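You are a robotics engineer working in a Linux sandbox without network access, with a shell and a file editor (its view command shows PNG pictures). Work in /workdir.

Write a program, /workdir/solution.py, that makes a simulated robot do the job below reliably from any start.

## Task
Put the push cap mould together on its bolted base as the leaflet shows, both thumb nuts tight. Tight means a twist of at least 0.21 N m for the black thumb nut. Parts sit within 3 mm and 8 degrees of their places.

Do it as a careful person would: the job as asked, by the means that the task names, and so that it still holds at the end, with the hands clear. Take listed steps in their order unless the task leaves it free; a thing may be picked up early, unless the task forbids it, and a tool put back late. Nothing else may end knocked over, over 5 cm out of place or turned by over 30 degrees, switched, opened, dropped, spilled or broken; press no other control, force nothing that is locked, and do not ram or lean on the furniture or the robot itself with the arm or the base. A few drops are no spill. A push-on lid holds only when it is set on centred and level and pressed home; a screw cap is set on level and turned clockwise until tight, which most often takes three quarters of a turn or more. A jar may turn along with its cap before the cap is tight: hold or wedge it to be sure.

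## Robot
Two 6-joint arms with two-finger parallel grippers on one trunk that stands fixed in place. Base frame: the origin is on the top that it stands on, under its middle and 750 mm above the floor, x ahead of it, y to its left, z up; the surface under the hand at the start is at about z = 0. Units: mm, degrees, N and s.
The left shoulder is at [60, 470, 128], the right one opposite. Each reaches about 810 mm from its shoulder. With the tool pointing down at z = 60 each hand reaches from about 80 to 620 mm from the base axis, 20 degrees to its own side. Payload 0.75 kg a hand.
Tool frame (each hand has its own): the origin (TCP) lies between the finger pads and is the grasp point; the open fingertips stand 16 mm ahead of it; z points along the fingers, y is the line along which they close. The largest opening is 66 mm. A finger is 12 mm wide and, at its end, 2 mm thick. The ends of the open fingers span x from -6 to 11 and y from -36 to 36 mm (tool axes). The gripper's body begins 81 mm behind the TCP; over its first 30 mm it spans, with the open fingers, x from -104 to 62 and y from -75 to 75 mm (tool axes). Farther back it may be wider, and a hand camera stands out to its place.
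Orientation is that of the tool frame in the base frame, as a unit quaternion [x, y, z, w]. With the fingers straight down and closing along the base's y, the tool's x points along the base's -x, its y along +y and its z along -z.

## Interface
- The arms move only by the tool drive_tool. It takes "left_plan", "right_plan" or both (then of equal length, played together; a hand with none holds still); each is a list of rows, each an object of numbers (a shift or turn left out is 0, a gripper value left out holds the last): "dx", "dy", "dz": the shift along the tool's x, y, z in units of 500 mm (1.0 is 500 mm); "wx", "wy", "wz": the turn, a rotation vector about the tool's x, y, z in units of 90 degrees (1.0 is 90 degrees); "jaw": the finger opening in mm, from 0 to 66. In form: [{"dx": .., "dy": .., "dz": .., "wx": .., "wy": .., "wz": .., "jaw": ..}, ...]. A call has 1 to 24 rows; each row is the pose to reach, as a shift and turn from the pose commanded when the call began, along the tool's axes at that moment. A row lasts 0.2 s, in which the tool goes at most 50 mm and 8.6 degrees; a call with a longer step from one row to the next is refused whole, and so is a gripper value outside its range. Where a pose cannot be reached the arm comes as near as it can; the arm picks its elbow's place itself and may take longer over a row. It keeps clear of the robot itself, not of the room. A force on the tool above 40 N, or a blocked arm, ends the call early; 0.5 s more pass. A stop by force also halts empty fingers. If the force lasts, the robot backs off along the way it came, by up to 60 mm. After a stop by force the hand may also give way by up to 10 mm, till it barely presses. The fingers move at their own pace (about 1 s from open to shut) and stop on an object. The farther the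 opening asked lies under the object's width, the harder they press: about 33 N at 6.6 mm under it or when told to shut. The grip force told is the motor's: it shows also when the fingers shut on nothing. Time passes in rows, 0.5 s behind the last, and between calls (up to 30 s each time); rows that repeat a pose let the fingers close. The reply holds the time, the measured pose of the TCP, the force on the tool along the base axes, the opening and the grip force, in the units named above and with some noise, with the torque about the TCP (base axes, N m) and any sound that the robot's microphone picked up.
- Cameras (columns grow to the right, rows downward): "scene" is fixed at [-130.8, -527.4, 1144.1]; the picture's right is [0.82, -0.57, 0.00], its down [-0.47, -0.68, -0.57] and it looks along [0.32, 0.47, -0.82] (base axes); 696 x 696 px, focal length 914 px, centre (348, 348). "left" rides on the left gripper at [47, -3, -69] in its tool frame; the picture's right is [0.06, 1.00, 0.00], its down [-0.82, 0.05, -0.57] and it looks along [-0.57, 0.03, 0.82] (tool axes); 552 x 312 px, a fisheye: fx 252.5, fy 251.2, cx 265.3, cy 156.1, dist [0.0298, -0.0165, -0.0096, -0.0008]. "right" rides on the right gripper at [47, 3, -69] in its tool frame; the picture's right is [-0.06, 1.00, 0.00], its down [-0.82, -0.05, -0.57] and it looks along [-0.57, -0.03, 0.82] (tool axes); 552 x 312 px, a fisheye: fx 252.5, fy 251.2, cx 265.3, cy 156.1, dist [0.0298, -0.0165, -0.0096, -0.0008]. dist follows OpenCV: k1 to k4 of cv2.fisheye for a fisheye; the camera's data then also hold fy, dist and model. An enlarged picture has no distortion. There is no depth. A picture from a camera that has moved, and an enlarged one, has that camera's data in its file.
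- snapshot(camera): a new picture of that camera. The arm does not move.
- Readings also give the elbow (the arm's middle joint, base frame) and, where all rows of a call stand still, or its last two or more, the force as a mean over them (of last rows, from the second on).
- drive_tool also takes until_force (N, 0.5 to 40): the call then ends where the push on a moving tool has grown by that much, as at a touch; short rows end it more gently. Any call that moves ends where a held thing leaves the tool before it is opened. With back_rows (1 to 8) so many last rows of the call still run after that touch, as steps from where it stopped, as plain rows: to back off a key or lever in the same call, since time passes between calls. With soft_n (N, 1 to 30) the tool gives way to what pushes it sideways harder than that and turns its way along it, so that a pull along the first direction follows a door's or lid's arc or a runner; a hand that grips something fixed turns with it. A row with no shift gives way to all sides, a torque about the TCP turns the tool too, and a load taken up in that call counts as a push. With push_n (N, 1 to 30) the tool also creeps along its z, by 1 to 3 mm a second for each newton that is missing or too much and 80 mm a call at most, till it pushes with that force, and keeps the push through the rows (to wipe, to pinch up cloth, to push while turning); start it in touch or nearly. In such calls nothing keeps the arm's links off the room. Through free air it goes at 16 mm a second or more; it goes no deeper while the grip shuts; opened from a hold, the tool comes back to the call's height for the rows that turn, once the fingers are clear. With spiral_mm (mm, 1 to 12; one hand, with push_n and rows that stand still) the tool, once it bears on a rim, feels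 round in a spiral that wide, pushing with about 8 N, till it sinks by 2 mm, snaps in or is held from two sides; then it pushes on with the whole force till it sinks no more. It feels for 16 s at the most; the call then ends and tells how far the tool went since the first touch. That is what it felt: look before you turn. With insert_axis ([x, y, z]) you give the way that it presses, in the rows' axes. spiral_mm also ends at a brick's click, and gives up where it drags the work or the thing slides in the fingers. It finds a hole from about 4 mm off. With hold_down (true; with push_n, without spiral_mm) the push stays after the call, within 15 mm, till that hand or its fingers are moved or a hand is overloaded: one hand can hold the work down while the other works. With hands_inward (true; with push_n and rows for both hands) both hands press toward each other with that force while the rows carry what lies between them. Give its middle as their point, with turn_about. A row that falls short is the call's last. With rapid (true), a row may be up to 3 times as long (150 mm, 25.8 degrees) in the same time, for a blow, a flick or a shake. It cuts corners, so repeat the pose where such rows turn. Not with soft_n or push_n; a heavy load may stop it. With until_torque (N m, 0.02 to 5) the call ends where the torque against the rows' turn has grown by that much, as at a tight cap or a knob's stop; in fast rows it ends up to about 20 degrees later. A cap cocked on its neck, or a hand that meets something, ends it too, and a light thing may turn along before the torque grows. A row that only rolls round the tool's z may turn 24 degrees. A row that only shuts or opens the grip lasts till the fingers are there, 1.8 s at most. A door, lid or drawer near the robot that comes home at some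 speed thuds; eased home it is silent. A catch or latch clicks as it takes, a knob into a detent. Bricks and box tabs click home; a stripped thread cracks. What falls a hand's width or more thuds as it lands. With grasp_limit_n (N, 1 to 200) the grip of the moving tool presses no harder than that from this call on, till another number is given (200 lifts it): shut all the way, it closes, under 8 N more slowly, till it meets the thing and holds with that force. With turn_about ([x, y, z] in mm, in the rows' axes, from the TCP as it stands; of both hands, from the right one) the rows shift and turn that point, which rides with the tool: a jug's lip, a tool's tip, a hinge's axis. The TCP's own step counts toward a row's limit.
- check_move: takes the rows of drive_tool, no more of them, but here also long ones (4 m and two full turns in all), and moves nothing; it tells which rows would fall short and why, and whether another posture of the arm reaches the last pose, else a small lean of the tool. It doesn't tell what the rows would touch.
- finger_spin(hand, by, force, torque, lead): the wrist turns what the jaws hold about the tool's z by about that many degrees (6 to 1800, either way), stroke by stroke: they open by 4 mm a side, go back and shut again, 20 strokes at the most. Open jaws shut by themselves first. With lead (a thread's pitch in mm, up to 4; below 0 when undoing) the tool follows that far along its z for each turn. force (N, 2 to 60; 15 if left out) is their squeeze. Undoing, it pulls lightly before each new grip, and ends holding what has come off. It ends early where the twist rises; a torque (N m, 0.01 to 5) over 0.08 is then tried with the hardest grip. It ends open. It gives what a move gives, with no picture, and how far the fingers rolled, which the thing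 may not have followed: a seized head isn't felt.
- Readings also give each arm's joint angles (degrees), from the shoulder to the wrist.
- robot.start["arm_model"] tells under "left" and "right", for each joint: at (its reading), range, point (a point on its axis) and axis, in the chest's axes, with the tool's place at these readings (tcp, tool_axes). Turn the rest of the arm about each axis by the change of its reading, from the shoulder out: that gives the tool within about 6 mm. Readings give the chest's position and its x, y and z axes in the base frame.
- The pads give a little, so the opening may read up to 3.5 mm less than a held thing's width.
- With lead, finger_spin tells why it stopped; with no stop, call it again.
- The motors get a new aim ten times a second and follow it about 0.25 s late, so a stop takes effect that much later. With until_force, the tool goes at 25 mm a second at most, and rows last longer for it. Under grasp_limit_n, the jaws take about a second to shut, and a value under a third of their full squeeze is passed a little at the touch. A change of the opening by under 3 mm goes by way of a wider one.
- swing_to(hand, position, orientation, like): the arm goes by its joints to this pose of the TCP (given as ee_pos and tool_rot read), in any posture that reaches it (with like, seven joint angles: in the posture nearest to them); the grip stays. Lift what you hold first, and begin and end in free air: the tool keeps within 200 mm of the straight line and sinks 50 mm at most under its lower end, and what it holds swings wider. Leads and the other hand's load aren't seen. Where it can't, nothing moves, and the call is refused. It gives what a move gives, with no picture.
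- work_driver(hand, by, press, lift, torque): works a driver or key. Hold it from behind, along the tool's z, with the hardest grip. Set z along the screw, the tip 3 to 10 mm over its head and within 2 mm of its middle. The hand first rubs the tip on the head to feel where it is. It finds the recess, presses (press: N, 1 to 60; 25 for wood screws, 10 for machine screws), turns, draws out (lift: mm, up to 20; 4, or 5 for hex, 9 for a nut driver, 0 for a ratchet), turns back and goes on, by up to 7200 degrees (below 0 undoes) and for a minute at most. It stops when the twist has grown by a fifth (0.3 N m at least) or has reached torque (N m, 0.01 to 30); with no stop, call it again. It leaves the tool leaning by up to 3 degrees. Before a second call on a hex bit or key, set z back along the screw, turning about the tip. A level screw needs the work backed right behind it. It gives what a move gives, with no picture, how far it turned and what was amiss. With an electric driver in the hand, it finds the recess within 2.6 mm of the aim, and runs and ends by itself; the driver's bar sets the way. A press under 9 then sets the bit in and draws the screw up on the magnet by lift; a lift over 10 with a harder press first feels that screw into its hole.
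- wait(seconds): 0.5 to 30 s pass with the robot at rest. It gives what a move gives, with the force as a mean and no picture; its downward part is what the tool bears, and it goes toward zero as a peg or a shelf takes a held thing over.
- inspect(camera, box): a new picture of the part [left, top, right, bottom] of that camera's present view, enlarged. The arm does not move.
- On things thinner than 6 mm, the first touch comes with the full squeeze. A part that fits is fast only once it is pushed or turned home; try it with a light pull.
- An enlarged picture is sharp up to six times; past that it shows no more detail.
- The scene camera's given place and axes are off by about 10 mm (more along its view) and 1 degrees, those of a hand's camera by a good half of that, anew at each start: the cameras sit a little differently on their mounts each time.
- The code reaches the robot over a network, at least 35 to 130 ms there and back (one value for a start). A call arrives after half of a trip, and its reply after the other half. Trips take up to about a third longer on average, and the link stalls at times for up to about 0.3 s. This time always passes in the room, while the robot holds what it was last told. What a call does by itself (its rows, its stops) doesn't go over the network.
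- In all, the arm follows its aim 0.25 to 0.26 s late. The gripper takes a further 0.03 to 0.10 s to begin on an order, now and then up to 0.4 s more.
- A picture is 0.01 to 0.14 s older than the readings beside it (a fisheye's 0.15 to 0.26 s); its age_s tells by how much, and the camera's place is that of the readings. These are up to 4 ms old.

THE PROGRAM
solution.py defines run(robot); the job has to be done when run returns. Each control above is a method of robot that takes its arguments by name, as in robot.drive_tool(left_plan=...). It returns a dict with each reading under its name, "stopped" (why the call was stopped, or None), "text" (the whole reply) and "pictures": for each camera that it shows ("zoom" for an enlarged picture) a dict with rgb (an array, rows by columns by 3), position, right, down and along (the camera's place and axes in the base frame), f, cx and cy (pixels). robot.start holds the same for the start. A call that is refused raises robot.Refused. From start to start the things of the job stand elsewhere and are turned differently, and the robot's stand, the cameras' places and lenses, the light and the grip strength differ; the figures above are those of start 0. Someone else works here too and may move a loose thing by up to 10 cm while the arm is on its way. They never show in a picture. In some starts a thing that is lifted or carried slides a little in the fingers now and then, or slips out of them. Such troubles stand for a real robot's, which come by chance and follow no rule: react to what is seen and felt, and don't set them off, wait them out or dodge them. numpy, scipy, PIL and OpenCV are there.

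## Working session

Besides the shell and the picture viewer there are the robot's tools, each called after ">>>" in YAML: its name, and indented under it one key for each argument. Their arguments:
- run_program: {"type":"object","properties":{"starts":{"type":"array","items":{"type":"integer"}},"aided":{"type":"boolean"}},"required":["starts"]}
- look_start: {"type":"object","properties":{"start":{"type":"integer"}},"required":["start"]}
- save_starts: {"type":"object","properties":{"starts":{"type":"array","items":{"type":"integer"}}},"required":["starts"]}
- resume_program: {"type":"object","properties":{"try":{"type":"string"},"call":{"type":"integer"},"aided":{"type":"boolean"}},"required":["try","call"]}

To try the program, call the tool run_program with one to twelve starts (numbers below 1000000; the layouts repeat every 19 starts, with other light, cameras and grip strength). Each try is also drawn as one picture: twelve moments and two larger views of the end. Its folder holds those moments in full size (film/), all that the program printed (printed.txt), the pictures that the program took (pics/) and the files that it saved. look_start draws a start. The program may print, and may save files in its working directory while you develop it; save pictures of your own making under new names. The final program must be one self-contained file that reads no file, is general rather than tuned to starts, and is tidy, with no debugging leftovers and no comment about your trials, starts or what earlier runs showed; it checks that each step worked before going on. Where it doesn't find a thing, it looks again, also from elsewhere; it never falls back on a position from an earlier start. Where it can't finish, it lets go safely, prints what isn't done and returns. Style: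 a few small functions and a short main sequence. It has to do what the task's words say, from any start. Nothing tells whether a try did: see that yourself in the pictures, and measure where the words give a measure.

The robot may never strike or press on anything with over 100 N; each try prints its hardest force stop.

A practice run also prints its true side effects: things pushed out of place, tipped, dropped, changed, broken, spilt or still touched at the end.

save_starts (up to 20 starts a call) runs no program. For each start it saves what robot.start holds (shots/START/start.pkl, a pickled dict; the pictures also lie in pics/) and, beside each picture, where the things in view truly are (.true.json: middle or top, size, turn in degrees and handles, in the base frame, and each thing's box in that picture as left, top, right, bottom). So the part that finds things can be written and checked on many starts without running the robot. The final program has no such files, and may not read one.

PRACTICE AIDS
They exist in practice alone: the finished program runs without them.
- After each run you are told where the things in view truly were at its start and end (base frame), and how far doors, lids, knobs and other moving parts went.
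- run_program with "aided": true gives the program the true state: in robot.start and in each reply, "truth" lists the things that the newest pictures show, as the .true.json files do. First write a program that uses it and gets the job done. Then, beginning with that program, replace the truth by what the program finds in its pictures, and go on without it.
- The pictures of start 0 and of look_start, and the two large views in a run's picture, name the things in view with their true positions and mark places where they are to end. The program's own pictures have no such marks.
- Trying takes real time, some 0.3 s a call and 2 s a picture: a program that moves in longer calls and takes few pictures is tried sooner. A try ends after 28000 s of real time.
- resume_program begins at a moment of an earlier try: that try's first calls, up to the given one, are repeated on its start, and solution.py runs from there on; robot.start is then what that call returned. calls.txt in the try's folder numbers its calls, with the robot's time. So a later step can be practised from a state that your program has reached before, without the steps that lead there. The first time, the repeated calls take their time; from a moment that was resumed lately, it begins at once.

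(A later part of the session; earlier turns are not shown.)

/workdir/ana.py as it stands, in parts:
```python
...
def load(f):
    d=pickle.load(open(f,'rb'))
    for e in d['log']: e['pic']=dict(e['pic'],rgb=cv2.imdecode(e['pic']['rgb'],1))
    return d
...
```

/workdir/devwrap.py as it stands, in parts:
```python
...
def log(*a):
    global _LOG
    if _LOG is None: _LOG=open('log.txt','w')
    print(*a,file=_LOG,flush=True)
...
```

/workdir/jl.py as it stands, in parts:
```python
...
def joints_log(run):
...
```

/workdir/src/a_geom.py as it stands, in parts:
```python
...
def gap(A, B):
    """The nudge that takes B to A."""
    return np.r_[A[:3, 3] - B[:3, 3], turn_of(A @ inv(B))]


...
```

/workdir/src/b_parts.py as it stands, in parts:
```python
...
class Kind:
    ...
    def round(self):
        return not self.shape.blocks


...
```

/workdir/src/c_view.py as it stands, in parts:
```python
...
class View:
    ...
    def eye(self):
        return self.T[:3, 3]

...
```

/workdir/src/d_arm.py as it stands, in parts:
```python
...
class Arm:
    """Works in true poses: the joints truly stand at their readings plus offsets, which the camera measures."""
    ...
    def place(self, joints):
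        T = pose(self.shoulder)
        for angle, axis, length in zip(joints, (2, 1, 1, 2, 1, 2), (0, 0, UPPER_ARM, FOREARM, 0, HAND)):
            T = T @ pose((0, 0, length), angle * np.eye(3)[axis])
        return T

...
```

```bash
cd /workdir && cat devwrap.py x1.py dry.py ov.py jl.py tools.py ana.py mont.py; ls runs; ls runs/010_start2 runs/010_start2/ck; du -sh runs data shots
```

```text
# ================= dev only
import pickle, time as _time, traceback, os
np.set_printoptions(precision=2, suppress=True, linewidth=220)
_LOG=None; _T0=_time.time()
def log(*a):
    global _LOG
    if _LOG is None: _LOG=open('log.txt','w')
    print(*a,file=_LOG,flush=True)
class Proxy:
    def __init__(s,robot):
        s._r=robot; s.start=robot.start; s.Refused=robot.Refused; s.n=0; s.calls=[]; s.truth=_things(robot.start.get('truth')); s.truth0=s.truth; s.last=robot.start; Proxy.it=s
    def __getattr__(s,name):
        if name.startswith('_'): raise AttributeError(name)
        def call(**kw):
            s.n+=1
            r=getattr(s._r,name)(**kw)
            e={k:v for k,v in r.items() if k!='pictures'}
            if name=='inspect':
                s.truth=_things(r.get('truth')); p=r['pictures']['zoom']
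                e['pic']=dict(p,rgb=cv2.imencode('.jpg',p['rgb'],[cv2.IMWRITE_JPEG_QUALITY,97,cv2.IMWRITE_JPEG_SAMPLING_FACTOR,cv2.IMWRITE_JPEG_SAMPLING_FACTOR_444])[1])
            else:
                s.last=r
                extra=[l for l in r['text'].split('\n') if not l.startswith(('left_','right_','chest','time_s','left joints allow','right joints allow'))]
                if r.get('stopped') or name!='drive_tool' or len(' '.join(extra))>60 or 'sound' in r['text'].lower(): log('  #%d %s TEXT'%(s.n,name),' '.join(extra)[:500])
            s.calls.append((name,kw,e)); return r
        return call
    def __reduce__(s): return (int,(0,))
def _things(T): return T['things'] if isinstance(T,dict) else (T or [])
def wrap(cls,name,after=None,before=None):
    f=getattr(cls,name,None)
    if f is None: return
    def g(*a,**k):
        if before: before(*a,**k)
        r=f(*a,**k)
        if after: after(r,*a,**k)
        return r
    setattr(cls,name,g)
def _follow(r,arm,route,pace=45,**k):
    L=Proxy.it.last; log('  #%d t%.0f %s p%d'%(Proxy.it.n,L['time_s'],arm.side[0],pace),arm.tool[:3,3].round(1),'err',gap(arm.tool,arm.place(route[-1])).round(1),'F',L[arm.side+'_contact_force'],'o',arm.opening)
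wrap(Arm,'follow',_follow)
wrap(Arm,'jaws',lambda r,arm,o,**k:log('  #%d jaws'%Proxy.it.n,o,'->',arm.opening,Proxy.it.last[arm.side+'_grip_force'],arm.tool[:3,3].round(1)))
def _look(v,arm,*a,**k):
    v.n=Proxy.it.n; near=[t for t in Proxy.it.truth if norm(np.array(t['centre'])-arm.tool[:3,3])<(45 if arm.held else 100)]
    log('  #%d look f%.0f'%(v.n,v.f),*['| %s %s y%s t%s'%(t['name'][:12],t['centre'],t['yaw'],t['tilt']) for t in near if not arm.held or t['name']==arm.held.kind.name][:3])
wrap(Arm,'look',_look)
_FITS=[]; _QUIET=[0]
def _fit(r,v,shape,guess,spread,others=(),*a,**k):
    if _QUIET[0]: return
    log('    fit %.2f'%r[1],r[0][:3,3].round(1),'d',gap(r[0],guess)); _FITS.append((v.n,v.edges(shape,r[0],others)[1:],r[1]))
wrap(View,'fit',_fit)
def quiet(cls,name):
    f=getattr(cls,name,None)
    def g(*a,**k):
        _QUIET[0]+=1
        try: return f(*a,**k)
        finally: _QUIET[0]-=1
    if f: setattr(cls,name,g)
for _n in('find_camera','find_base','sight_base','take_stock'): quiet(Fitter,_n)
quiet(Bench,'identify')
wrap(Fitter,'sight_base',lambda r,*a:log('sightings',len(r)))
wrap(Fitter,'calibrate',lambda r,f,*a:log('CAL',*[(a.offsets,a.mount[:3,3]) for a in f.arms],f.bench.base[:2,3],yaw_of(f.bench.base)))
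def _st(s): return '%s c%.1f lean%.0f'%(s.arm.side,s.cost,np.degrees(np.arcsin(s.grip[2,0])))
wrap(Fitter,'plan',lambda r,f,t,seat,*a:log('PLAN',t.kind.name,t.T[:3,3].round(),_st(r[0]),_st(r[1]),r[2][:3,3].round()))
def _check(f,kind,x,*a):
    log('PART',kind.name,x,'call',Proxy.it.n,'real %.0f cpu %.0f'%(_time.time()-_T0,_time.process_time())); os.makedirs('ck',exist_ok=True)
    b=f.bench; pickle.dump(dict(arms=[dict({k:v for k,v in vars(a).items() if k not in('robot','friction','lens','held')},lens=dict(a.lens,rgb=np.zeros((312,552,0))),fr=vars(a.friction)) for a in f.arms],busy=f.busy and f.busy.side,base=b.base,things=[(t.kind.name,t.T,t.score) for t in b.things],maps=np.packbits([b.bare,b.covered,b.bright]),next=(kind.name,x)),open('ck/%d.pkl'%Proxy.it.n,'wb'))
wrap(Fitter,'fit_part',before=_check)
KINDS={k.name:k for k in (*STEPS,RACK)}
ORDER=[(k,x) for k in STEPS for x in k.seats]
def restore(robot,path):
    d=pickle.load(open(path,'rb')); f=Fitter.__new__(Fitter); f.robot=robot; f.bench=b=Bench(); f.arms=[]
    for e in d['arms']:
        a=Arm.__new__(Arm); a.__dict__.update(e); a.robot=robot; a.held=None; a.friction=Friction(); a.friction.__dict__.update(e['fr']); f.arms.append(a)
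    f.busy={a.side:a for a in f.arms}.get(d['busy']); b.base=d['base']; b.things=[Thing(KINDS[n],T,s) for n,T,s in d['things']]
    b.bare,b.covered,b.bright=np.unpackbits(d['maps']).reshape(3,*CELLS).astype(bool)
    i=[(k.name,x) for k,x in ORDER].index(d['next'])
    for k,x in ORDER[:i]: b.mould=b.mould.joined(k.shape,x,0,k.level)
    return f,i
def truth_stock(f,views):
    T=list(Proxy.it.truth0)
    for name,kw,e in Proxy.it.calls:
        for t in _things(e.get('truth')):
            if not any(norm(np.subtract(t['centre'],u['centre']))<5 for u in T): T.append(t)
    f.bench.things=[Thing(KINDS[t['name']],upright(*t['centre'][:2],t['foot_top_z'][0],0 if KINDS[t['name']].round else t['yaw'])) for t in T if t['name'] in KINDS]
    p=min((t.T for t in f.bench.things if t.kind is PIN),key=lambda T:T[1,3]); f.bench.things.append(Thing(RACK,upright(*p[:2,3],0,90)))
    log('stock',len(f.bench.things))
def guarded(main):
    def run(robot):
        P=Proxy(robot)
        try: main(P)
        except Exception as e: log(traceback.format_exc()); print('ERR',repr(e)[:200])
        finally:
            pickle.dump(dict(calls=P.calls,fits=_FITS,start=dict(robot.start,pictures={k:dict(p,rgb=np.zeros((*p['rgb'].shape[:2],0))) for k,p in robot.start.get('pictures',{}).items()})),open('log.pkl','wb'))
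            log('END real %.0f cpu %.0f'%(_time.time()-_T0,_time.process_time()))
    return run
Fitter.take_stock=truth_stock
@guarded
def run(robot):
    f=Fitter(robot); f.survey()
    for k,x in ORDER[:15]: f.fit_part(k,x)
    _check(f,*ORDER[15])
import sys,os,json,glob
for f in sorted(glob.glob('/workdir/src/*.py'))+['/workdir/devwrap.py']: exec(compile(open(f).read(),f,'exec'))
os.makedirs('/tmp/dry',exist_ok=True); os.chdir('/tmp/dry')
def layout(s):
    T={}
    for f in glob.glob(f'/workdir/shots/{s}/pics/*.true.json'):
        for t in _things(json.load(open(f))): T[tuple(t['centre'])]=t
    return list(T.values())
OFF={4:(-100,0),5:(-50,0),9:(-150,-50),11:(0,50),13:(0,50),16:(-50,-50),18:(0,-100)}
class Fake:
    class Refused(Exception): pass
    def __init__(s,n):
        s.start=pickle.load(open(f'/workdir/shots/{n}/start.pkl','rb')); s.start['truth']=layout(n); s.r={k:v for k,v in s.start.items() if k!='pictures'}; s.r['text']=''
        s.a={h:Arm(s,h) for h in('left','right')}
    def drive_tool(s,**kw):
        for h,a in s.a.items():
            if h+'_plan' not in kw: continue
            A=a.aim; assert len(kw[h+'_plan'])<=24
            for row in kw[h+'_plan']:
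                x=np.array([row[k] for k in("dx","dy","dz","wx","wy","wz")]); T=A@pose(x[:3]*500,x[3:]*90); g=gap(T,a.aim)
                assert norm(g[:3])<50 and norm(g[3:])<8.6,g
                a.aim=T; q=a.joints(T)
                if norm(a.wrist(T))>600 or abs(q[5])>174 or q[4]>126: print('LIMIT',q,norm(a.wrist(T)))
                c=q-a.friction.sag*1.2; a.read=np.clip(a.read,c-a.friction.band*1.2,c+a.friction.band*1.2); s.r['time_s']+=.2
                if 'jaw' in row: s.r[h+'_opening']=row['jaw'] or Fake.width-2
            T=a.place(a.read); s.r[h+'_ee_pos']=(T[:3,3]+np.random.randn(3)*.1).round(1); s.r[h+'_tool_rot']=Rotation.from_matrix(T[:3,:3]).as_quat().round(3)
        s.r['time_s']+=.6; return dict(s.r)
    def inspect(s,camera,box):
        assert 0<=box[0]<box[2]<=552 and 0<=box[1]<box[3]<=312; log('box',box)
        return dict(pictures=dict(zoom=dict(rgb=np.zeros((20,20,3),'u1'),f=400,cx=10,cy=10)))
View.fit=lambda v,s,g,*a,**k:(g,1,None); View.slide=lambda v,s,T,*a:T; View.proof=lambda *a:1
wrap(Fitter,'pick',before=lambda f,t,s:setattr(Fake,'width',t.kind.width))
def _plan(r,f,t,*a): print(t.kind.name.split()[-1][:3],r[0].arm.side[0]+'%d'%round(np.degrees(np.arcsin(r[0].grip[2,0]))),'%.1f/%.1f'%(r[0].cost,r[1].cost),'>'*bool(r[2][2,3]<5),end='; ')
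wrap(Fitter,'plan',_plan)
if __name__=='__main__':
  for n in map(int,sys.argv[1:]):
    P=Proxy(Fake(n)); f=Fitter(P); o=np.array(OFF.get(n,(0,0))); b=f.bench; print('\nS',n,end=' ')
    f.park(f.arms[1]); [f.sweep(a) for a in f.arms]; f.calibrate(upright(*(o+(305,50)),0,90))
    P.truth0=[t for t in P.truth0 if 'pin' not in t['name']]+[dict(name='ejector pin',centre=[480+o[0],y+o[1],39],foot_top_z=[4,73],yaw=0) for y in(-150,-200)]; P.calls=[]; truth_stock(f,[])
    g=b.ground[...,:2]-o; b.bright=b.covered=(g[...,0]>540)&(abs(g[...,1]-70)<210); b.bare=~b.bright&(g[...,0]>0)
    Fitter.screw=lambda f,arm,*a:f.release(arm,30)
    for k,x in ORDER:
        try:
            if any(t.kind is k for t in b.things): f.fit_part(k,x)
            else: b.mould=b.mould.joined(k.shape,x,0,k.level)
        except Setback as e: print('SETBACK',e)
    print('calls',P.n,'t',round(P.last['time_s']),'cpu',round(_time.process_time()))
# ov.py RUN cols size call... : pictures of these calls with the fits drawn in
import sys,os
from ana import *
d=pickle.load(open(f'runs/{sys.argv[1]}/log.pkl','rb')); ims=[]; size=int(sys.argv[3]); k=size/552
if os.path.exists('v/a.jpg'): os.remove('v/a.jpg')
for a in sys.argv[4:]:
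    if '_' in a: d=pickle.load(open(f'runs/{a}/log.pkl','rb')); continue
    n=int(a); im=cv2.resize(cv2.imdecode(d['calls'][n-1][2]['pic']['rgb'],1),(size,size),interpolation=cv2.INTER_CUBIC if k>1 else cv2.INTER_AREA)
    for (m,(uv,nn),q),c in zip([f for f in d['fits'] if f[0]==n][-4:],((0,255,255),(255,0,255),(255,255,0),(255,128,0))):
        for u in uv: cv2.circle(im,tuple(int(x) for x in (u+.5)*k),0 if k<1.3 else 1,c,-1)
    cv2.putText(im,a,(5,18),0,.6,(255,255,0),1); ims.append(im)
show(tile(ims,int(sys.argv[2])))
import sys
from tools import *
def joints_log(run):
    d=pickle.load(open(f'runs/{run}/log.pkl','rb'))
    class R: start=d['start']
    A={h:Arm(R,h) for h in('left','right')}; out=[]
    for n,(name,kw,e) in enumerate(d['calls'],1):
        for h,a in A.items():
            if h+'_plan' in kw:
                cs=[a.joints(a.aim@pose([r[k]*500 for k in('dx','dy','dz')],[r[k]*90 for k in('wx','wy','wz')])) for r in kw[h+'_plan']]
                c0,q0=a.joints(a.aim),a.read; a.aim=a.place(cs[-1]); a.note(e); out.append((n,h,c0,q0,np.array(cs),a.read,e))
            if kw.get('camera')==h: out.append((n,h,None,a.read,None,a.joints(camera_pose(e['pic'])@inv(a.mount)),e))
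    return out
if __name__=='__main__':
  for n,h,c0,q0,cs,q,e in joints_log(sys.argv[1]):
    if int(sys.argv[2])<=n<=int(sys.argv[3]):
        if c0 is None: print(n,'pic',q-q0,e['pic']['age_s'])
        else: print(n,h[0],len(cs),'dc',(cs[-1]-c0).clip(-9,9),'dq',(q-q0).clip(-9,9),'lag',cs[-1]-q)
from ana import *
import glob,time,json
for f in sorted(glob.glob('/workdir/src/*.py')): exec(compile(open(f).read(),f,'exec'))
def draw(v,items,k=1,im=None):
    if im is None: im=cv2.resize(v.image,None,fx=k,fy=k,interpolation=cv2.INTER_CUBIC).clip(0,255).astype('u1')
    for S,T,*o in items:
        P,uv,n=v.edges(S,T,*o)
        if not len(uv): continue
        off,st=v.steps(uv,n,3); w=(st*np.exp(-.5*off**2)).sum(1)
        for u,x in zip(uv,w): cv2.circle(im,tuple(int(a) for a in (u+.5)*k),0 if k<1.5 else 1,(0,255,255) if x>.3 else (255,0,255),-1)
    return im
def readpose(r,h): return frame(r[h+'_ee_pos'],Rot.from_quat(r[h+'_tool_rot']))
def things(T): return T['things'] if isinstance(T,dict) else (T or [])
import pickle, numpy as np, cv2
from scipy.spatial.transform import Rotation as Rot
np.set_printoptions(precision=2, suppress=True, linewidth=200)
def load(f):
    d=pickle.load(open(f,'rb'))
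    for e in d['log']: e['pic']=dict(e['pic'],rgb=cv2.imdecode(e['pic']['rgb'],1))
    return d
def proj(c,P):
    d=np.asarray(P,float)-c['position']; z=d@c['along']
    return np.stack([c['cx']+c['f']*(d@c['right'])/z,c['cy']+c['f']*(d@c['down'])/z],-1)-.5
def rect(c,o,ex,ey,w,h,s,grid=10):
    u,v=np.meshgrid((np.arange(int(w*s))+.5)/s-w/2,(np.arange(int(h*s))+.5)/s-h/2)
    P=np.array(o)+u[...,None]*ex+v[...,None]*ey
    m=proj(c,P).astype('f4'); im=cv2.remap(c['rgb'],m,None,cv2.INTER_CUBIC)
    if grid:
        for a in np.arange(-300,300,grid):
            for b in np.arange(-300,300,grid):
                cv2.circle(im,(int((a+w/2)*s),int((b+h/2)*s)),2 if a==0 or b==0 else 1,(255,0,255),-1)
    return im
def tile(ims,cols):
    h=max(i.shape[0] for i in ims); w=max(i.shape[1] for i in ims)
    out=np.zeros((h*((len(ims)+cols-1)//cols),w*cols,3),'u1')
    for k,i in enumerate(ims): out[k//cols*h:k//cols*h+i.shape[0],k%cols*w:k%cols*w+i.shape[1]]=i
    return out
def show(im,f='v/a.jpg'): cv2.imwrite(f,im[...,::-1],[cv2.IMWRITE_JPEG_QUALITY,92])
import sys
from PIL import Image
out, cols = sys.argv[1], int(sys.argv[2])
fs = sys.argv[3:]
sc = 1
if fs[0].startswith('x'):
    sc = float(fs[0][1:]); fs = fs[1:]
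ims = [Image.open(f).convert('RGB') for f in fs]
ims = [i.resize((int(i.width*sc), int(i.height*sc)), Image.LANCZOS) if sc != 1 else i for i in ims]
w = max(i.width for i in ims); h = max(i.height for i in ims)
rows = (len(ims)+cols-1)//cols
m = Image.new('RGB', (w*cols, h*rows))
for k, i in enumerate(ims): m.paste(i, ((k % cols)*w, (k//cols)*h))
m.save(out, quality=92)
002_start4
003_start4
004_start13
004_start18
004_start7
005_start18
005_start7
006_start11
006_start16
006_start2
006_start9
007_start11
007_start16
007_start2
007_start9
008_start16
008_start5
009_start13
009_start4
010_start2
010_start7
runs/010_start2:
calls.txt
ck
film
film.png
log.pkl
log.txt
pics
printed.txt
solution.py

runs/010_start2/ck:
48.pkl
334M	runs
42M	data
67M	shots
```

View /workdir/start0/pics/000_scene.png

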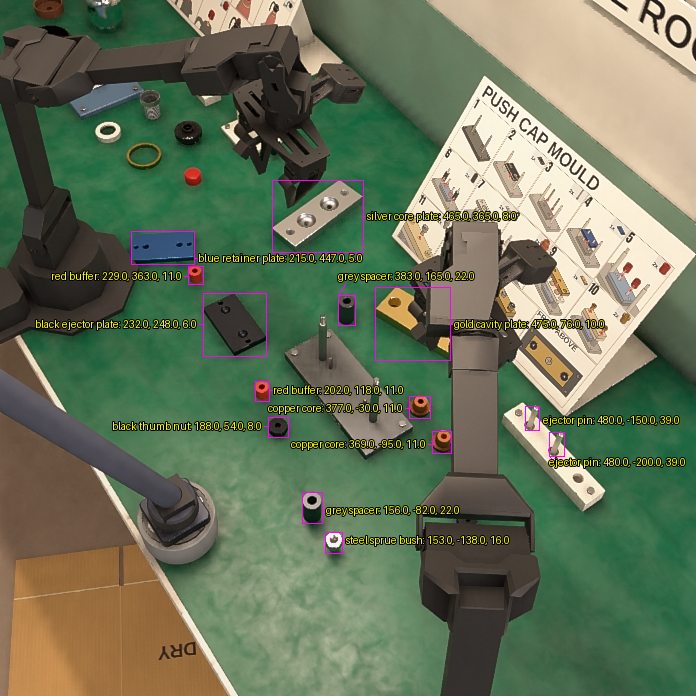

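```bash
cd /workdir && python3 jl.py 010_start7 40 95; sed -n '/PART/,$p' runs/010_start7/log.txt | cut -c1-190
```

```text
40 pic [ 0.05  0.15 -0.21 -0.07 -0.01  0.  ] 0.237
41 r 11 dc [-9.   -9.    9.   -0.13  3.53  9.  ] dq [-9.   -9.    9.   -0.21  3.38  9.  ] lag [-0.23 -1.14 -0.39  0.04  0.24  0.24]
42 r 10 dc [-9.   -9.    9.   -0.05  2.98  9.  ] dq [-9.   -9.    9.   -0.04  3.21  9.  ] lag [-0.33 -0.79 -0.13  0.03  0.01  0.42]
43 l 20 dc [-9.    9.   -9.    0.35 -8.34  9.  ] dq [-9.    9.   -9.    0.38 -8.37  9.  ] lag [-0.14 -0.26 -1.27 -0.06  0.12  0.53]
44 pic [ 0.03  0.23 -0.37  0.17  0.09  0.08] 0.161
45 l 13 dc [-0.48  1.25 -9.   -0.42  9.   -9.  ] dq [-0.37  1.35 -9.   -0.4   9.   -9.  ] lag [-0.25 -0.36 -1.33 -0.08  0.3  -0.51]
46 pic [ 0.09  0.14 -0.17  0.08  0.13  0.11] 0.179
47 l 13 dc [-0.12 -2.19  9.    0.3  -9.   -9.  ] dq [-0.22 -0.95  9.    0.29 -9.   -9.  ] lag [-0.15 -1.61  0.07 -0.07 -0.27 -0.36]
48 pic [ 0.01 -0.06  0.12  0.03 -0.15  0.05] 0.157
49 l 10 dc [-7.59 -9.    9.   -1.7  -9.    9.  ] dq [-7.91 -9.    9.   -1.52 -9.    9.  ] lag [ 0.17  0.48 -0.24 -0.25 -0.26  0.99]
50 pic [0.09 0.02 0.   0.02 0.03 0.19] 0.161
51 l 4 dc [ 1.36  7.86  4.33 -0.06 -9.   -1.7 ] dq [ 0.89  8.    4.29 -0.3  -9.   -0.76] lag [ 0.64  0.33 -0.2  -0.01 -0.03  0.05]
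52 l 4 dc [ 0.11  2.42  1.2   0.28 -3.53  0.65] dq [ 0.19  2.7   1.01  0.12 -3.68  0.19] lag [ 0.56  0.05 -0.01  0.15  0.12  0.51]
53 l 2 dc [-0.42 -1.33  0.14  0.03  0.55  0.03] dq [-0.05 -0.36  0.33  0.28  0.31 -0.02] lag [ 0.19 -0.92 -0.2  -0.09  0.36  0.56]
54 l 2 dc [-0.    0.32 -0.86 -0.19 -0.32  0.03] dq [ 0.01 -0.09 -0.32 -0.17  0.22  0.13] lag [ 0.17 -0.51 -0.74 -0.11 -0.18  0.46]
55 l 2 dc [-0.02  0.8   0.78 -0.03 -0.05 -0.42] dq [ 0.06  0.3   0.08 -0.05 -0.21 -0.02] lag [ 0.1  -0.02 -0.04 -0.09 -0.01  0.06]
56 l 1 dc [0. 0. 0. 0. 0. 0.] dq [ 0.07  0.03  0.1  -0.13 -0.06  0.16] lag [ 0.02 -0.05 -0.13  0.04  0.05 -0.11]
57 l 4 dc [-0.04 -5.37 -3.46  0.1   6.89 -0.07] dq [-0.05 -4.12 -2.39  0.05  6.99  0.13] lag [ 0.03 -1.29 -1.2   0.09 -0.06 -0.31]
58 l 13 dc [-3.7   9.   -9.    0.24  9.    9.  ] dq [-3.45  9.   -9.    0.43  9.    9.  ] lag [-0.21 -0.46 -1.64 -0.1   0.26  0.66]
59 pic [ 0.12  0.14 -0.17  0.03  0.13  0.16] 0.185
60 l 6 dc [ 9.    9.   -9.   -0.83  8.44  9.  ] dq [ 9.    9.   -9.   -0.59  9.    9.  ] lag [ 0.37 -0.88 -1.22 -0.34 -0.43  0.4 ]
61 l 7 dc [ 0.12  2.7   9.   -0.15 -9.    0.02] dq [ 0.37  2.42  9.   -0.44 -9.    0.38] lag [ 0.12 -0.6  -0.74 -0.05  0.35  0.04]
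62 l 2 dc [-0.64  0.51  0.29  0.36 -0.66 -0.81] dq [-0.29  0.59  0.33  0.38 -0.6  -0.54] lag [-0.23 -0.68 -0.79 -0.07  0.29 -0.24]
63 l 2 dc [ 0.41 -0.45 -0.86 -0.14  0.59  0.51] dq [-0.04  0.12 -0.31 -0.05  0.76 -0.04] lag [ 0.23 -1.26 -1.35 -0.16  0.12  0.32]
64 l 2 dc [ 0.04 -0.59  0.74 -0.03 -0.33  0.1 ] dq [ 0.   -0.06  0.06  0.   -0.    0.  ] lag [ 0.26 -1.8  -0.66 -0.19 -0.21  0.42]
65 l 2 dc [ 0.06 -0.11  0.06 -0.02 -0.15  0.08] dq [-0.    0.07 -0.16 -0.05 -0.16  0.01] lag [ 0.32 -1.97 -0.45 -0.16 -0.21  0.48]
66 l 2 dc [ 0.04 -0.1   0.11 -0.   -0.07  0.07] dq [-0.01 -0.08  0.12  0.03 -0.15 -0.02] lag [ 0.38 -1.99 -0.46 -0.2  -0.13  0.56]
67 l 2 dc [ 0.04 -0.05  0.05 -0.01 -0.02  0.07] dq [ 0.06  0.05 -0.11 -0.03  0.17  0.23] lag [ 0.36 -2.08 -0.31 -0.18 -0.32  0.41]
68 l 3 dc [ 0.02  1.64  0.79 -0.01 -1.3  -0.  ] dq [ 0.01  0.21  0.81  0.03 -1.61 -0.12] lag [ 0.38 -0.66 -0.32 -0.22 -0.01  0.53]
69 l 3 dc [ 0.    0.77  0.92 -0.   -1.69  0.02] dq [ 0.02  0.82  0.9  -0.02 -1.72  0.08] lag [ 0.36 -0.7  -0.31 -0.21  0.01  0.47]
70 l 3 dc [ 0.    0.83  0.82 -0.   -1.66  0.01] dq [ 0.04  0.61  0.74 -0.02 -1.35  0.09] lag [ 0.31 -0.48 -0.22 -0.2  -0.29  0.39]
71 l 1 dc [ 0.  0. -0.  0.  0.  0.] dq [ 0.03 -0.06  0.14 -0.05 -0.34  0.05] lag [ 0.29 -0.42 -0.36 -0.14  0.04  0.34]
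72 l 5 dc [-0.12 -4.38 -5.44  0.14  7.28 -0.56] dq [-0.03 -3.07 -4.5   0.01  6.96 -0.03] lag [ 0.2  -1.73 -1.3  -0.01  0.37 -0.19]
73 l 15 dc [ 9.   -9.    9.    0.47  9.   -9.  ] dq [ 9.   -9.    9.    0.32  9.   -9.  ] lag [ 0.58 -0.59 -0.07  0.13  0.05 -0.09]
74 r 10 dc [ 9.    9.   -9.   -1.58 -9.    3.3 ] dq [ 9.   9.  -9.  -1.5 -9.   3.5] lag [ 0.2  -0.24 -0.62 -0.05  0.36  0.22]
75 pic [-0.02  0.02 -0.   -0.1   0.04  0.04] 0.247
76 r 3 dc [-0.55  3.49  0.29 -0.97 -4.43  0.81] dq [-0.1   3.71  0.11 -1.   -3.66  0.88] lag [-0.26 -0.46 -0.43 -0.02 -0.42  0.15]
77 r 5 dc [-0.09  1.79  2.68 -0.06 -4.99  0.11] dq [-0.09  1.57  2.58 -0.08 -5.14  0.11] lag [-0.26 -0.24 -0.33 -0.01 -0.28  0.15]
78 r 2 dc [-0.01  0.04  0.19  0.11 -0.03 -0.14] dq [ 0.01  0.2   0.03 -0.03 -0.22  0.17] lag [-0.27 -0.4  -0.18  0.13 -0.08 -0.16]
79 r 2 dc [-0.01 -0.89  0.11  0.04  0.38 -0.39] dq [-0.03 -0.03  0.04 -0.05  0.5  -0.13] lag [-0.25 -1.27 -0.1   0.22 -0.2  -0.42]
80 r 1 dc [ 0.  0.  0. -0.  0.  0.] dq [-0.03 -0.01  0.04  0.23  0.14 -0.14] lag [-0.22 -1.26 -0.14 -0.01 -0.34 -0.28]
81 r 4 dc [ 0.21 -2.3  -3.82 -0.02  4.64 -0.22] dq [ 0.07 -1.68 -2.99 -0.11  4.5   0.04] lag [-0.08 -1.88 -0.97  0.09 -0.2  -0.54]
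82 r 15 dc [ 9.    9.   -9.    8.07  9.   -9.  ] dq [ 9.    9.   -9.    7.92  9.   -9.  ] lag [-0.02 -0.22 -0.51  0.23 -0.07 -0.44]
83 pic [-0.04  0.09 -0.13 -0.03  0.07 -0.11] 0.234
84 r 3 dc [ 0.32  1.26  0.15 -2.15 -0.79  2.5 ] dq [-0.02  1.29  0.3  -1.82 -1.19  1.62] lag [ 0.31 -0.25 -0.66 -0.09  0.34  0.44]
85 r 2 dc [ 0.19 -0.13 -1.18 -0.07  0.48  0.15] dq [ 0.17  0.29 -0.67 -0.09  0.62  0.22] lag [ 0.33 -0.67 -1.17 -0.07  0.19  0.37]
86 r 2 dc [ 0.06 -1.06  1.08 -0.05 -0.16  0.05] dq [ 0.01  0.   -0.04  0.03  0.15 -0.07] lag [ 0.37 -1.74 -0.06 -0.16 -0.12  0.49]
87 r 2 dc [ 0.05 -0.25  0.2  -0.05 -0.18  0.07] dq [ 0.11 -0.04  0.42 -0.24 -0.33  0.15] lag [ 0.32 -1.95 -0.28  0.03  0.03  0.41]
88 r 2 dc [ 0.01 -0.13  0.03  0.25 -0.01  0.  ] dq [ 0.11 -0.05  0.05 -0.02 -0.01  0.12] lag [ 0.22 -2.03 -0.3   0.31  0.03  0.29]
89 r 2 dc [-0.43 -0.09  0.01  0.08 -0.01 -0.69] dq [ 0.   -0.02 -0.    0.06  0.24 -0.  ] lag [-0.22 -2.1  -0.29  0.32 -0.22 -0.39]
90 pic [ 0.03  0.19 -0.33 -0.18  0.23  0.03] 0.245
PART black ejector plate 0 call 48 real 57 cpu 7
PLAN black ejector plate [151. 218.   0.] left c0.5 lean-0 left c0.5 lean-0 [306.  49.  16.]
  #49 drive_tool TEXT left joints allow a turn about the tool's z of: [210.0, -130.0]
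  #49 t73 l p45 [160.1 213.2  92.5] err [-1.7  0.5  3.5 -0.6 -0.3  0.3] F [1.6, -0.7, 4.4] o 66.2
  #50 look f534 | black ejecto [151.0, 218.0, 6.0] y154.0 t0
    fit 0.67 [155.  215.6   1.4] d [ 0.15 -1.19  0.58 -0.17 -0.02  1.93]
  #51 drive_tool TEXT left joints allow a turn about the tool's z of: [220.0, -130.0]
  #51 t74 l p20 [165.2 209.7  35.3] err [-0.7 -1.  -0.2 -0.2  0.1  0.2] F [-0.3, -1.7, 4.4] o 66.2
  #52 drive_tool TEXT left joints allow a turn about the tool's z of: [220.0, -130.0]
  #52 t76 l p8 [166.8 209.3  18.1] err [ 0.8 -1.4 -0.8 -0.1 -0.   0.1] F [-1.9, -1.7, 7.8] o 66.1
  #53 drive_tool TEXT left joints allow a turn about the tool's z of: [220.0, -130.0]
  #53 t77 l p8 [166.1 212.   18.6] err [ 0.2  1.3 -0.3  0.2 -0.1 -0.1] F [2.3, -7.5, -4.8] o 66.2
  #54 drive_tool TEXT left joints allow a turn about the tool's z of: [220.0, -130.0]
  #54 t78 l p8 [166.4 210.3  20.3] err [ 0.5 -0.4  1.3 -0.  -0.1 -0.1] F [-3.5, 4.5, -2.7] o 66.2
  #55 drive_tool TEXT left joints allow a turn about the tool's z of: [220.0, -130.0]
  #55 t79 l p8 [166.4 210.7  18.5] err [ 0.5 -0.  -0.4  0.1  0.   0. ] F [1.4, -1.6, 4.3] o 66.2
  #56 drive_tool TEXT left joints allow a turn about the tool's z of: [220.0, -130.0]
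  #56 jaws 0 -> 55.6 32.3 [166.2 211.2  18. ]
  #57 drive_tool TEXT left joints allow a turn about the tool's z of: [220.0, -130.0]
  #57 t82 l p12 [165.7 212.1  47.6] err [-0.2  1.4 -1.3  0.6  0.3 -0.2] F [-0.8, -0.5, -12.1] o 55.6
  #58 drive_tool TEXT left joints allow a turn about the tool's z of: [150.0, -190.0]
  #58 t85 l p45 [198.2  69.7 146.7] err [ 2.   1.9 -3.9  0.5 -0.   0.7] F [-3.8, 12.4, -7.9] o 55.6
  #59 look f423 | black ejecto [196.0, 83.0, 135.0] y91.0 t1
    fit 0.81 [ 2.2 -0.   9.6] d [-0.81 -0.01 -0.37 -0.46  0.28 -0.34]
    fit 0.51 [306.   49.8  -1. ] d [-0.44  0.77 -0.96  0.03 -0.01  0.01]
  #60 drive_tool TEXT left joints allow a turn about the tool's z of: [140.0, -200.0]
  #60 t87 l p30 [305.4  38.9 148.4] err [-1.2  0.4 -1.9  0.7  0.3 -0.3] F [-9.7, 14.8, -9.3] o 55.6
  #61 drive_tool TEXT left joints allow a turn about the tool's z of: [140.0, -200.0]
  #61 t89 l p15 [307.8  38.3  65.7] err [ 1.3 -0.3 -1.6 -0.6 -0.  -0.1] F [0.5, -2.0, 0.0] o 55.6
  #62 drive_tool TEXT left joints allow a turn about the tool's z of: [140.0, -200.0]
  #62 t90 l p8 [306.6  37.9  58.9] err [ 0.1 -0.6 -1.4 -0.1 -0.2  0.1] F [-1.1, 3.2, -1.6] o 55.6
  #63 drive_tool TEXT left joints allow a turn about the tool's z of: [140.0, -200.0]
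  #63 t91 l p8 [305.5  38.8  59.4] err [-1.   0.2 -0.9  0.4  0.2  0.1] F [-6.4, 10.6, -6.9] o 55.6
  #64 drive_tool TEXT left joints allow a turn about the tool's z of: [140.0, -200.0]
  #64 t92 l p8 [305.4  39.   59.6] err [-1.1  0.4 -0.7  0.4  0.2  0.1] F [-2.0, 1.5, -6.9] o 55.6
  #65 drive_tool TEXT left joints allow a turn about the tool's z of: [140.0, -200.0]
  #65 t93 l p8 [305.9  37.8  59.8] err [-0.6 -0.8 -0.5  0.1  0.1  0.1] F [3.1, -6.7, -5.9] o 55.6
  #66 drive_tool TEXT left joints allow a turn about the tool's z of: [140.0, -200.0]
  #66 t94 l p8 [305.9  37.8  59.9] err [-0.6 -0.8 -0.4  0.1 -0.   0.1] F [2.0, -4.6, -7.1] o 55.6
  #67 drive_tool TEXT left joints allow a turn about the tool's z of: [140.0, -200.0]
  #67 t95 l p8 [306.2  38.1  60. ] err [-0.3 -0.5 -0.3  0.1  0.1 -0.1] F [-0.7, -0.6, -6.9] o 55.6
  #68 drive_tool TEXT left joints allow a turn about the tool's z of: [140.0, -200.0]
  #68 t96 l p7 [307.   37.1  54.1] err [ 0.4 -1.5  1.8 -0.4 -0.3  0.1] F [1.5, -1.8, -0.4] o 55.6
  #69 drive_tool TEXT left joints allow a turn about the tool's z of: [140.0, -200.0]
  #69 t97 l p7 [307.2  37.   42.5] err [ 0.6 -1.5  1.5 -0.4 -0.2  0. ] F [0.7, -1.6, -0.2] o 55.6
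  #70 drive_tool TEXT left joints allow a turn about the tool's z of: [140.0, -200.0]
  #70 t98 l p7 [307.4  37.4  33.6] err [ 0.8 -1.2  3.8 -0.4 -0.2 -0. ] F [1.0, -4.3, 3.7] o 55.6
  #71 drive_tool TEXT left joints allow a turn about the tool's z of: [140.0, -200.0]
  #71 jaws 66 -> 65.9 0.0 [307.6  37.   33.4]
  #72 drive_tool TEXT left joints allow a turn about the tool's z of: [140.0, -200.0]
  #72 t101 l p15 [308.5  34.8  82.5] err [ 1.2 -2.6  3.9 -0.8 -0.4 -0.1] F [-1.2, 0.4, -5.4] o 65.9
PART ejector pin -27 call 72 real 77 cpu 7
PLAN ejector pin [ 480. -200.    4.] right c0.2 lean-12 right c0.6 lean-12 [307.  22.  22.]
  #73 drive_tool TEXT left joints allow a turn about the tool's z of: [170.0, -170.0]
  #73 t105 l p45 [305.5 446.9 275.7] err [-3.5 -1.3  5.7 -0.2 -1.  -0.2] F [7.1, -0.8, 4.8] o 65.9
  #74 drive_tool TEXT right joints allow a turn about the tool's z of: [170.0, -170.0]
  #74 t108 r p45 [ 469.7 -207.5  122.5] err [ 0.4 -1.2 -7.4 -0.2  0.5 -0.4] F [0.8, 0.9, 3.3] o 38.2
  #75 look f913 | ejector pin [480.0, -200.0, 39.0] y-90.0 t0
    fit 0.53 [ 482.5 -205.5    2.2] d [ 0.32  1.2  -1.47 -0.46 -0.44  0.05]
  #76 drive_tool TEXT right joints allow a turn about the tool's z of: [170.0, -180.0]
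  #76 t109 r p20 [ 480.7 -204.9   92.6] err [-1.9 -0.2 -1.8 -0.4  0.6  0. ] F [-3.2, -1.3, 0.9] o 22.3
  #77 drive_tool TEXT right joints allow a turn about the tool's z of: [170.0, -180.0]
  #77 t110 r p8 [ 483.5 -204.    68.1] err [ 0.9  0.6  1.6  0.1 -0.2  0. ] F [1.4, 0.6, 3.1] o 22.3
  #78 drive_tool TEXT right joints allow a turn about the tool's z of: [170.0, -180.0]
  #78 t112 r p8 [ 483.8 -203.8   66.3] err [ 1.2  0.8 -0.2  0.1 -0.2 -0.1] F [0.9, 0.3, 3.8] o 22.3
  #79 drive_tool TEXT right joints allow a turn about the tool's z of: [170.0, -180.0]
  #79 t112 r p8 [ 482.4 -205.2   66. ] err [-0.2 -0.6 -0.5 -0.2  0.2 -0. ] F [3.7, 2.6, 0.0] o 22.3
  #80 drive_tool TEXT right joints allow a turn about the tool's z of: [170.0, -180.0]
  #80 jaws 0 -> 6.8 32.1 [ 481.6 -205.3   65.7]
  #81 drive_tool TEXT right joints allow a turn about the tool's z of: [170.0, -180.0]
  #81 t115 r p12 [ 483.  -204.3   94. ] err [ 0.4  0.3 -2.4 -0.2  0.2 -0.1] F [0.7, 0.6, -5.0] o 6.8
  #82 drive_tool TEXT right joints allow a turn about the tool's z of: [200.0, -140.0]
  #82 t119 r p45 [305.5  21.2 107.1] err [-2.1 -0.3  1.6  0.1 -0.1  0.3] F [0.7, 0.9, 3.5] o 6.8
  #83 look f448 | ejector pin [300.0, 24.0, 80.0] y-27.0 t1
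    fit 0.45 [ 0.5 -0.1 10.3] d [-1.09 -0.11  0.04  0.2  -0.92 -0.04]
    fit 0.42 [310.8  48.5  -0.3] d [ 4.37 -0.55 -0.33 -0.43 -1.3  -1.08]
  #84 drive_tool TEXT right joints allow a turn about the tool's z of: [200.0, -140.0]
  #84 t120 r p8 [312.   20.   93.1] err [ 2.7 -0.7 -1.1  0.3 -0.  -0.1] F [1.1, 1.7, 3.7] o 6.8
  #85 drive_tool TEXT right joints allow a turn about the tool's z of: [200.0, -140.0]
  #85 t121 r p8 [311.1  21.1  93.9] err [ 1.7  0.4 -0.4  0.   0.1 -0.1] F [-5.2, -11.8, -2.2] o 6.8
  #86 drive_tool TEXT right joints allow a turn about the tool's z of: [200.0, -140.0]
  #86 t122 r p8 [310.6  20.9  94. ] err [ 1.3  0.2 -0.3 -0.1  0.2  0. ] F [5.2, 9.5, 0.5] o 6.8
  #87 drive_tool TEXT right joints allow a turn about the tool's z of: [200.0, -140.0]
  #87 t123 r p8 [310.1  20.4  92. ] err [ 0.8 -0.3 -2.2 -0.2 -0.  -0. ] F [8.5, 14.5, 0.9] o 6.8
  #88 drive_tool TEXT right joints allow a turn about the tool's z of: [200.0, -140.0]
  #88 t124 r p8 [309.1  20.7  92.2] err [-0.2  0.  -2.  -0.2 -0.  -0. ] F [6.6, 11.2, -2.2] o 6.8
  #89 drive_tool TEXT right joints allow a turn about the tool's z of: [200.0, -140.0]
  #89 t125 r p8 [308.5  20.2  92.3] err [-0.8 -0.5 -1.9 -0.4  0.2 -0. ] F [2.4, 7.1, -2.5] o 6.8
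  #90 look f448 | ejector pin [304.0, 23.0, 65.0] y-28.0 t2
    fit 0.32 [ 0.6 -0.2 10.3] d [ 0.1  -0.15 -0.12 -0.01  0.56  0.  ]
Traceback (most recent call last):
  File "solution.py", line 1019, in run
    try: main(P)
         ~~~~^^^
  File "solution.py", line 1029, in run
    for k,x in ORDER[:15]: f.fit_part(k,x)
                           ~~~~~~~~~~^^^^^
  File "solution.py", line 963, in g
    r=f(*a,**k)
  File "solution.py", line 918, in fit_part
    self.insert(arm, there)
    ~~~~~~~~~~~^^^^^^^^^^^^
  File "solution.py", line 897, in insert
    goal = self.aim_at(arm, seat)
  File "solution.py", line 864, in aim_at
    self.measure_hold(arm, view)
    ~~~~~~~~~~~~~~~~~^^^^^^^^^^^
  File "solution.py", line 851, in measure_hold
    raise Setback(f"the {held.kind.name} does not lie in the fingers as it should")
<run_path>.Setback: the ejector pin does not lie in the fingers as it should

END real 93 cpu 8
```

```bash
cd /workdir && cat > t12.py <<'E'
from jl import *
for run in('010_start7','010_start2'):
  L=joints_log(run)
  for h in('left','right'):
    D=np.array([np.r_[q,np.delete(e[h+'_joint angles'],2)] for n,hh,c0,q0,cs,q,e in L if hh==h and c0 is not None])
    sg=np.sign([np.corrcoef(D[:,j],D[:,6+j])[0,1] for j in range(6)])
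    d=D[:,:6]-sg*D[:,6:]; print(run,h,sg,d.mean(0),d.std(0))
  d=pickle.load(open(f'runs/{run}/log.pkl','rb'))
  for name,kw,e in d['calls'][49:62]:
    if name=='drive_tool': print(e['right_ee_pos'],e['right_tool_rot'],e['right_joint angles'],e['right_elbow'],e['right_contact_force'],e['right_torque'])
print(d['calls'][49][2].keys(), d['calls'][49][2]['text'][:600])
E
python3 t12.py
```

```text
010_start7 left [-1.  1.  1. -1.  1. -1.] [  0.    11.19 -11.19  -0.    -0.06  -0.06] [0.04 0.06 0.08 0.04 0.08 0.07]
010_start7 right [1. 1. 1. 1. 1. 1.] [ -0.01  11.2  -11.18   0.    -0.07   0.04] [0.03 0.05 0.06 0.04 0.07 0.07]
[305.3, -448.6, 273.7] [-0.046, 0.999, -0.001, 0.004] [5.1, -21.1, 0.0, 102.6, -0.1, 98.0, -0.3] [5.4, -476.3, 429.8] [2.9, 0.8, 1.8] [0.07, -0.03, 0.1]
[305.2, -448.6, 273.7] [-0.046, 0.999, -0.001, 0.004] [5.1, -21.1, 0.0, 102.6, -0.1, 98.0, -0.3] [5.4, -476.3, 429.8] [2.8, 1.1, 1.5] [0.03, -0.04, 0.11]
[305.2, -448.6, 273.7] [-0.046, 0.999, -0.001, 0.004] [5.1, -21.1, 0.0, 102.6, -0.1, 98.0, -0.3] [5.4, -476.3, 429.8] [2.6, 0.5, 0.7] [0.0, -0.08, 0.09]
[305.2, -448.6, 273.6] [-0.046, 0.999, -0.001, 0.004] [5.1, -21.1, 0.0, 102.6, -0.1, 98.0, -0.3] [5.4, -476.3, 429.8] [3.7, 0.7, -0.4] [0.03, -0.03, 0.11]
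[305.2, -448.6, 273.5] [-0.046, 0.999, -0.001, 0.004] [5.1, -21.1, 0.0, 102.6, -0.1, 98.0, -0.3] [5.4, -476.3, 429.8] [3.2, 0.5, 1.5] [0.03, -0.05, 0.09]
[305.1, -448.6, 273.5] [-0.046, 0.999, -0.001, 0.004] [5.1, -21.1, 0.0, 102.7, -0.1, 98.0, -0.3] [5.4, -476.3, 429.8] [2.4, 0.5, 0.2] [0.04, -0.04, 0.1]
[305.1, -448.7, 273.5] [-0.046, 0.999, -0.001, 0.004] [5.1, -21.1, 0.0, 102.7, -0.1, 98.0, -0.3] [5.4, -476.3, 429.8] [2.7, 1.3, 0.5] [0.03, -0.06, 0.1]
[305.0, -448.7, 273.6] [-0.045, 0.999, -0.001, 0.004] [5.0, -21.1, 0.0, 102.7, -0.1, 98.0, -0.2] [5.4, -476.3, 429.8] [1.5, 0.1, 0.1] [0.04, -0.04, 0.08]
[304.9, -448.8, 273.6] [-0.045, 0.999, -0.001, 0.004] [5.0, -21.1, 0.0, 102.7, -0.1, 98.0, -0.2] [5.4, -476.3, 429.8] [3.4, 0.9, 1.4] [0.04, -0.01, 0.08]
[304.9, -448.8, 273.6] [-0.045, 0.999, -0.001, 0.004] [5.0, -21.1, 0.0, 102.7, -0.1, 98.0, -0.2] [5.4, -476.3, 429.8] [1.5, 0.2, 0.7] [-0.02, 0.02, 0.08]
[304.9, -448.8, 273.6] [-0.045, 0.999, -0.001, 0.004] [5.0, -21.1, 0.0, 102.7, -0.1, 98.0, -0.2] [5.4, -476.3, 429.8] [2.2, 0.4, 0.5] [0.02, -0.01, 0.06]
010_start2 left [-1.  1.  1. -1.  1. -1.] [ -0.01  11.21 -11.17   0.02  -0.07  -0.07] [0.05 0.06 0.07 0.06 0.08 0.09]
010_start2 right [1. 1. 1. 1. 1. 1.] [ -0.01  11.19 -11.17   0.01  -0.06   0.04] [0.04 0.03 0.05 0.04 0.06 0.07]
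[304.9, -449.4, 275.1] [-0.043, 0.999, -0.001, 0.01] [4.8, -21.5, 0.0, 102.7, -0.1, 97.7, -0.3] [6.2, -476.1, 428.6] [3.2, 1.1, 0.4] [0.02, -0.06, 0.06]
[304.9, -449.5, 275.1] [-0.043, 0.999, -0.001, 0.01] [4.8, -21.5, 0.0, 102.7, -0.1, 97.7, -0.3] [6.2, -476.1, 428.6] [2.9, 0.0, 1.5] [-0.01, -0.06, 0.07]
[304.8, -449.5, 275.0] [-0.043, 0.999, -0.001, 0.01] [4.8, -21.5, 0.0, 102.7, -0.1, 97.7, -0.3] [6.2, -476.1, 428.6] [3.5, 0.7, 1.0] [0.03, -0.01, 0.04]
[304.8, -449.5, 275.0] [-0.043, 0.999, -0.001, 0.01] [4.8, -21.5, 0.0, 102.8, -0.1, 97.7, -0.3] [6.3, -476.4, 431.6] [3.7, 0.2, 1.6] [0.0, -0.03, 0.03]
[304.6, -449.7, 275.1] [-0.043, 0.999, -0.001, 0.01] [4.8, -21.6, 0.0, 102.8, -0.1, 97.7, -0.2] [6.3, -476.4, 431.6] [2.9, 0.6, 1.3] [-0.01, -0.02, 0.03]
[304.5, -449.8, 275.1] [-0.043, 0.999, -0.001, 0.01] [4.8, -21.6, 0.0, 102.8, -0.1, 97.7, -0.2] [6.3, -476.4, 431.6] [2.8, 0.1, 0.4] [0.03, 0.0, 0.0]
[304.5, -449.8, 275.1] [-0.043, 0.999, -0.001, 0.01] [4.8, -21.6, 0.0, 102.8, -0.1, 97.7, -0.2] [6.3, -476.4, 431.6] [2.4, 0.3, 1.2] [0.03, -0.02, 0.06]
[304.5, -449.8, 275.1] [-0.043, 0.999, -0.001, 0.01] [4.8, -21.6, 0.0, 102.8, -0.1, 97.7, -0.2] [6.3, -476.4, 431.6] [2.8, 0.0, 1.1] [-0.03, -0.01, 0.02]
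[304.4, -449.8, 275.1] [-0.043, 0.999, -0.001, 0.01] [4.8, -21.6, 0.0, 102.8, -0.1, 97.7, -0.2] [6.3, -476.4, 431.6] [2.3, 0.8, 1.1] [0.01, -0.04, 0.03]
[304.4, -449.8, 275.1] [-0.043, 0.999, -0.001, 0.01] [4.8, -21.6, 0.0, 102.8, -0.1, 97.7, -0.2] [6.3, -476.4, 431.6] [2.4, 0.2, -0.5] [0.01, 0.01, 0.05]
[304.4, -449.8, 275.1] [-0.043, 0.999, -0.001, 0.01] [4.8, -21.6, 0.0, 102.8, -0.1, 97.7, -0.2] [6.3, -476.4, 431.6] [1.9, -0.2, 0.8] [-0.02, 0.01, 0.02]
dict_keys(['stopped', 'text', '2.24 times; it has an f, cx and cy of its own', 'truth', 'pic']) 2.24 times; it has an f, cx and cy of its own
```

```bash
cd /workdir && cat > t12.py <<'E'
from jl import *
import matplotlib; matplotlib.use('Agg'); import matplotlib.pyplot as plt
fig,ax=plt.subplots(2,6,figsize=(18,7))
for run in('010_start7','010_start2'):
  L=joints_log(run); d=pickle.load(open(f'runs/{run}/log.pkl','rb'))
  class R: start=d['start']
  for h in('left','right'):
    a=Arm(R,h); X=[]
    for n,hh,c0,q0,cs,q,e in L:
        if hh!=h or c0 is None: continue
        T=a.place(q); J=np.array([gap(a.place(q+dd),T)*100 for dd in np.eye(6)/100])
        tau=J[:,:3]@e[h+'_contact_force']*57.3/1000+J[:,3:]@e[h+'_torque']
        dq=cs[-1]-(cs[-2] if len(cs)>1 else c0)
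        X.append(np.c_[cs[-1]-q,tau,-J[:,2]*57.3,dq])
    X=np.array(X)
    for j in range(6):
        ax[0,j].plot(X[:,j,0],X[:,j,1],'.',label=run+h); ax[1,j].scatter(X[:,j,2],X[:,j,0],c=X[:,j,3].clip(-.3,.3),cmap='bwr',vmin=-.3,vmax=.3,edgecolors='k',linewidths=.3)
        A=np.c_[X[:,j,1],X[:,j,2]/100*(j in(1,2)),np.ones(len(X))]; co=np.linalg.lstsq(A,X[:,j,0],rcond=None)[0]; print(run,h,j,co,(A@co-X[:,j,0]).std().round(2))
plt.tight_layout(); plt.savefig('v/a.jpg',dpi=80)
E
python3 t12.py
```

```text
Traceback (most recent call last):
  File "/workdir/t12.py", line 2, in <module>
    import matplotlib; matplotlib.use('Agg'); import matplotlib.pyplot as plt
    ^^^^^^^^^^^^^^^^^
ModuleNotFoundError: No module named 'matplotlib'
```

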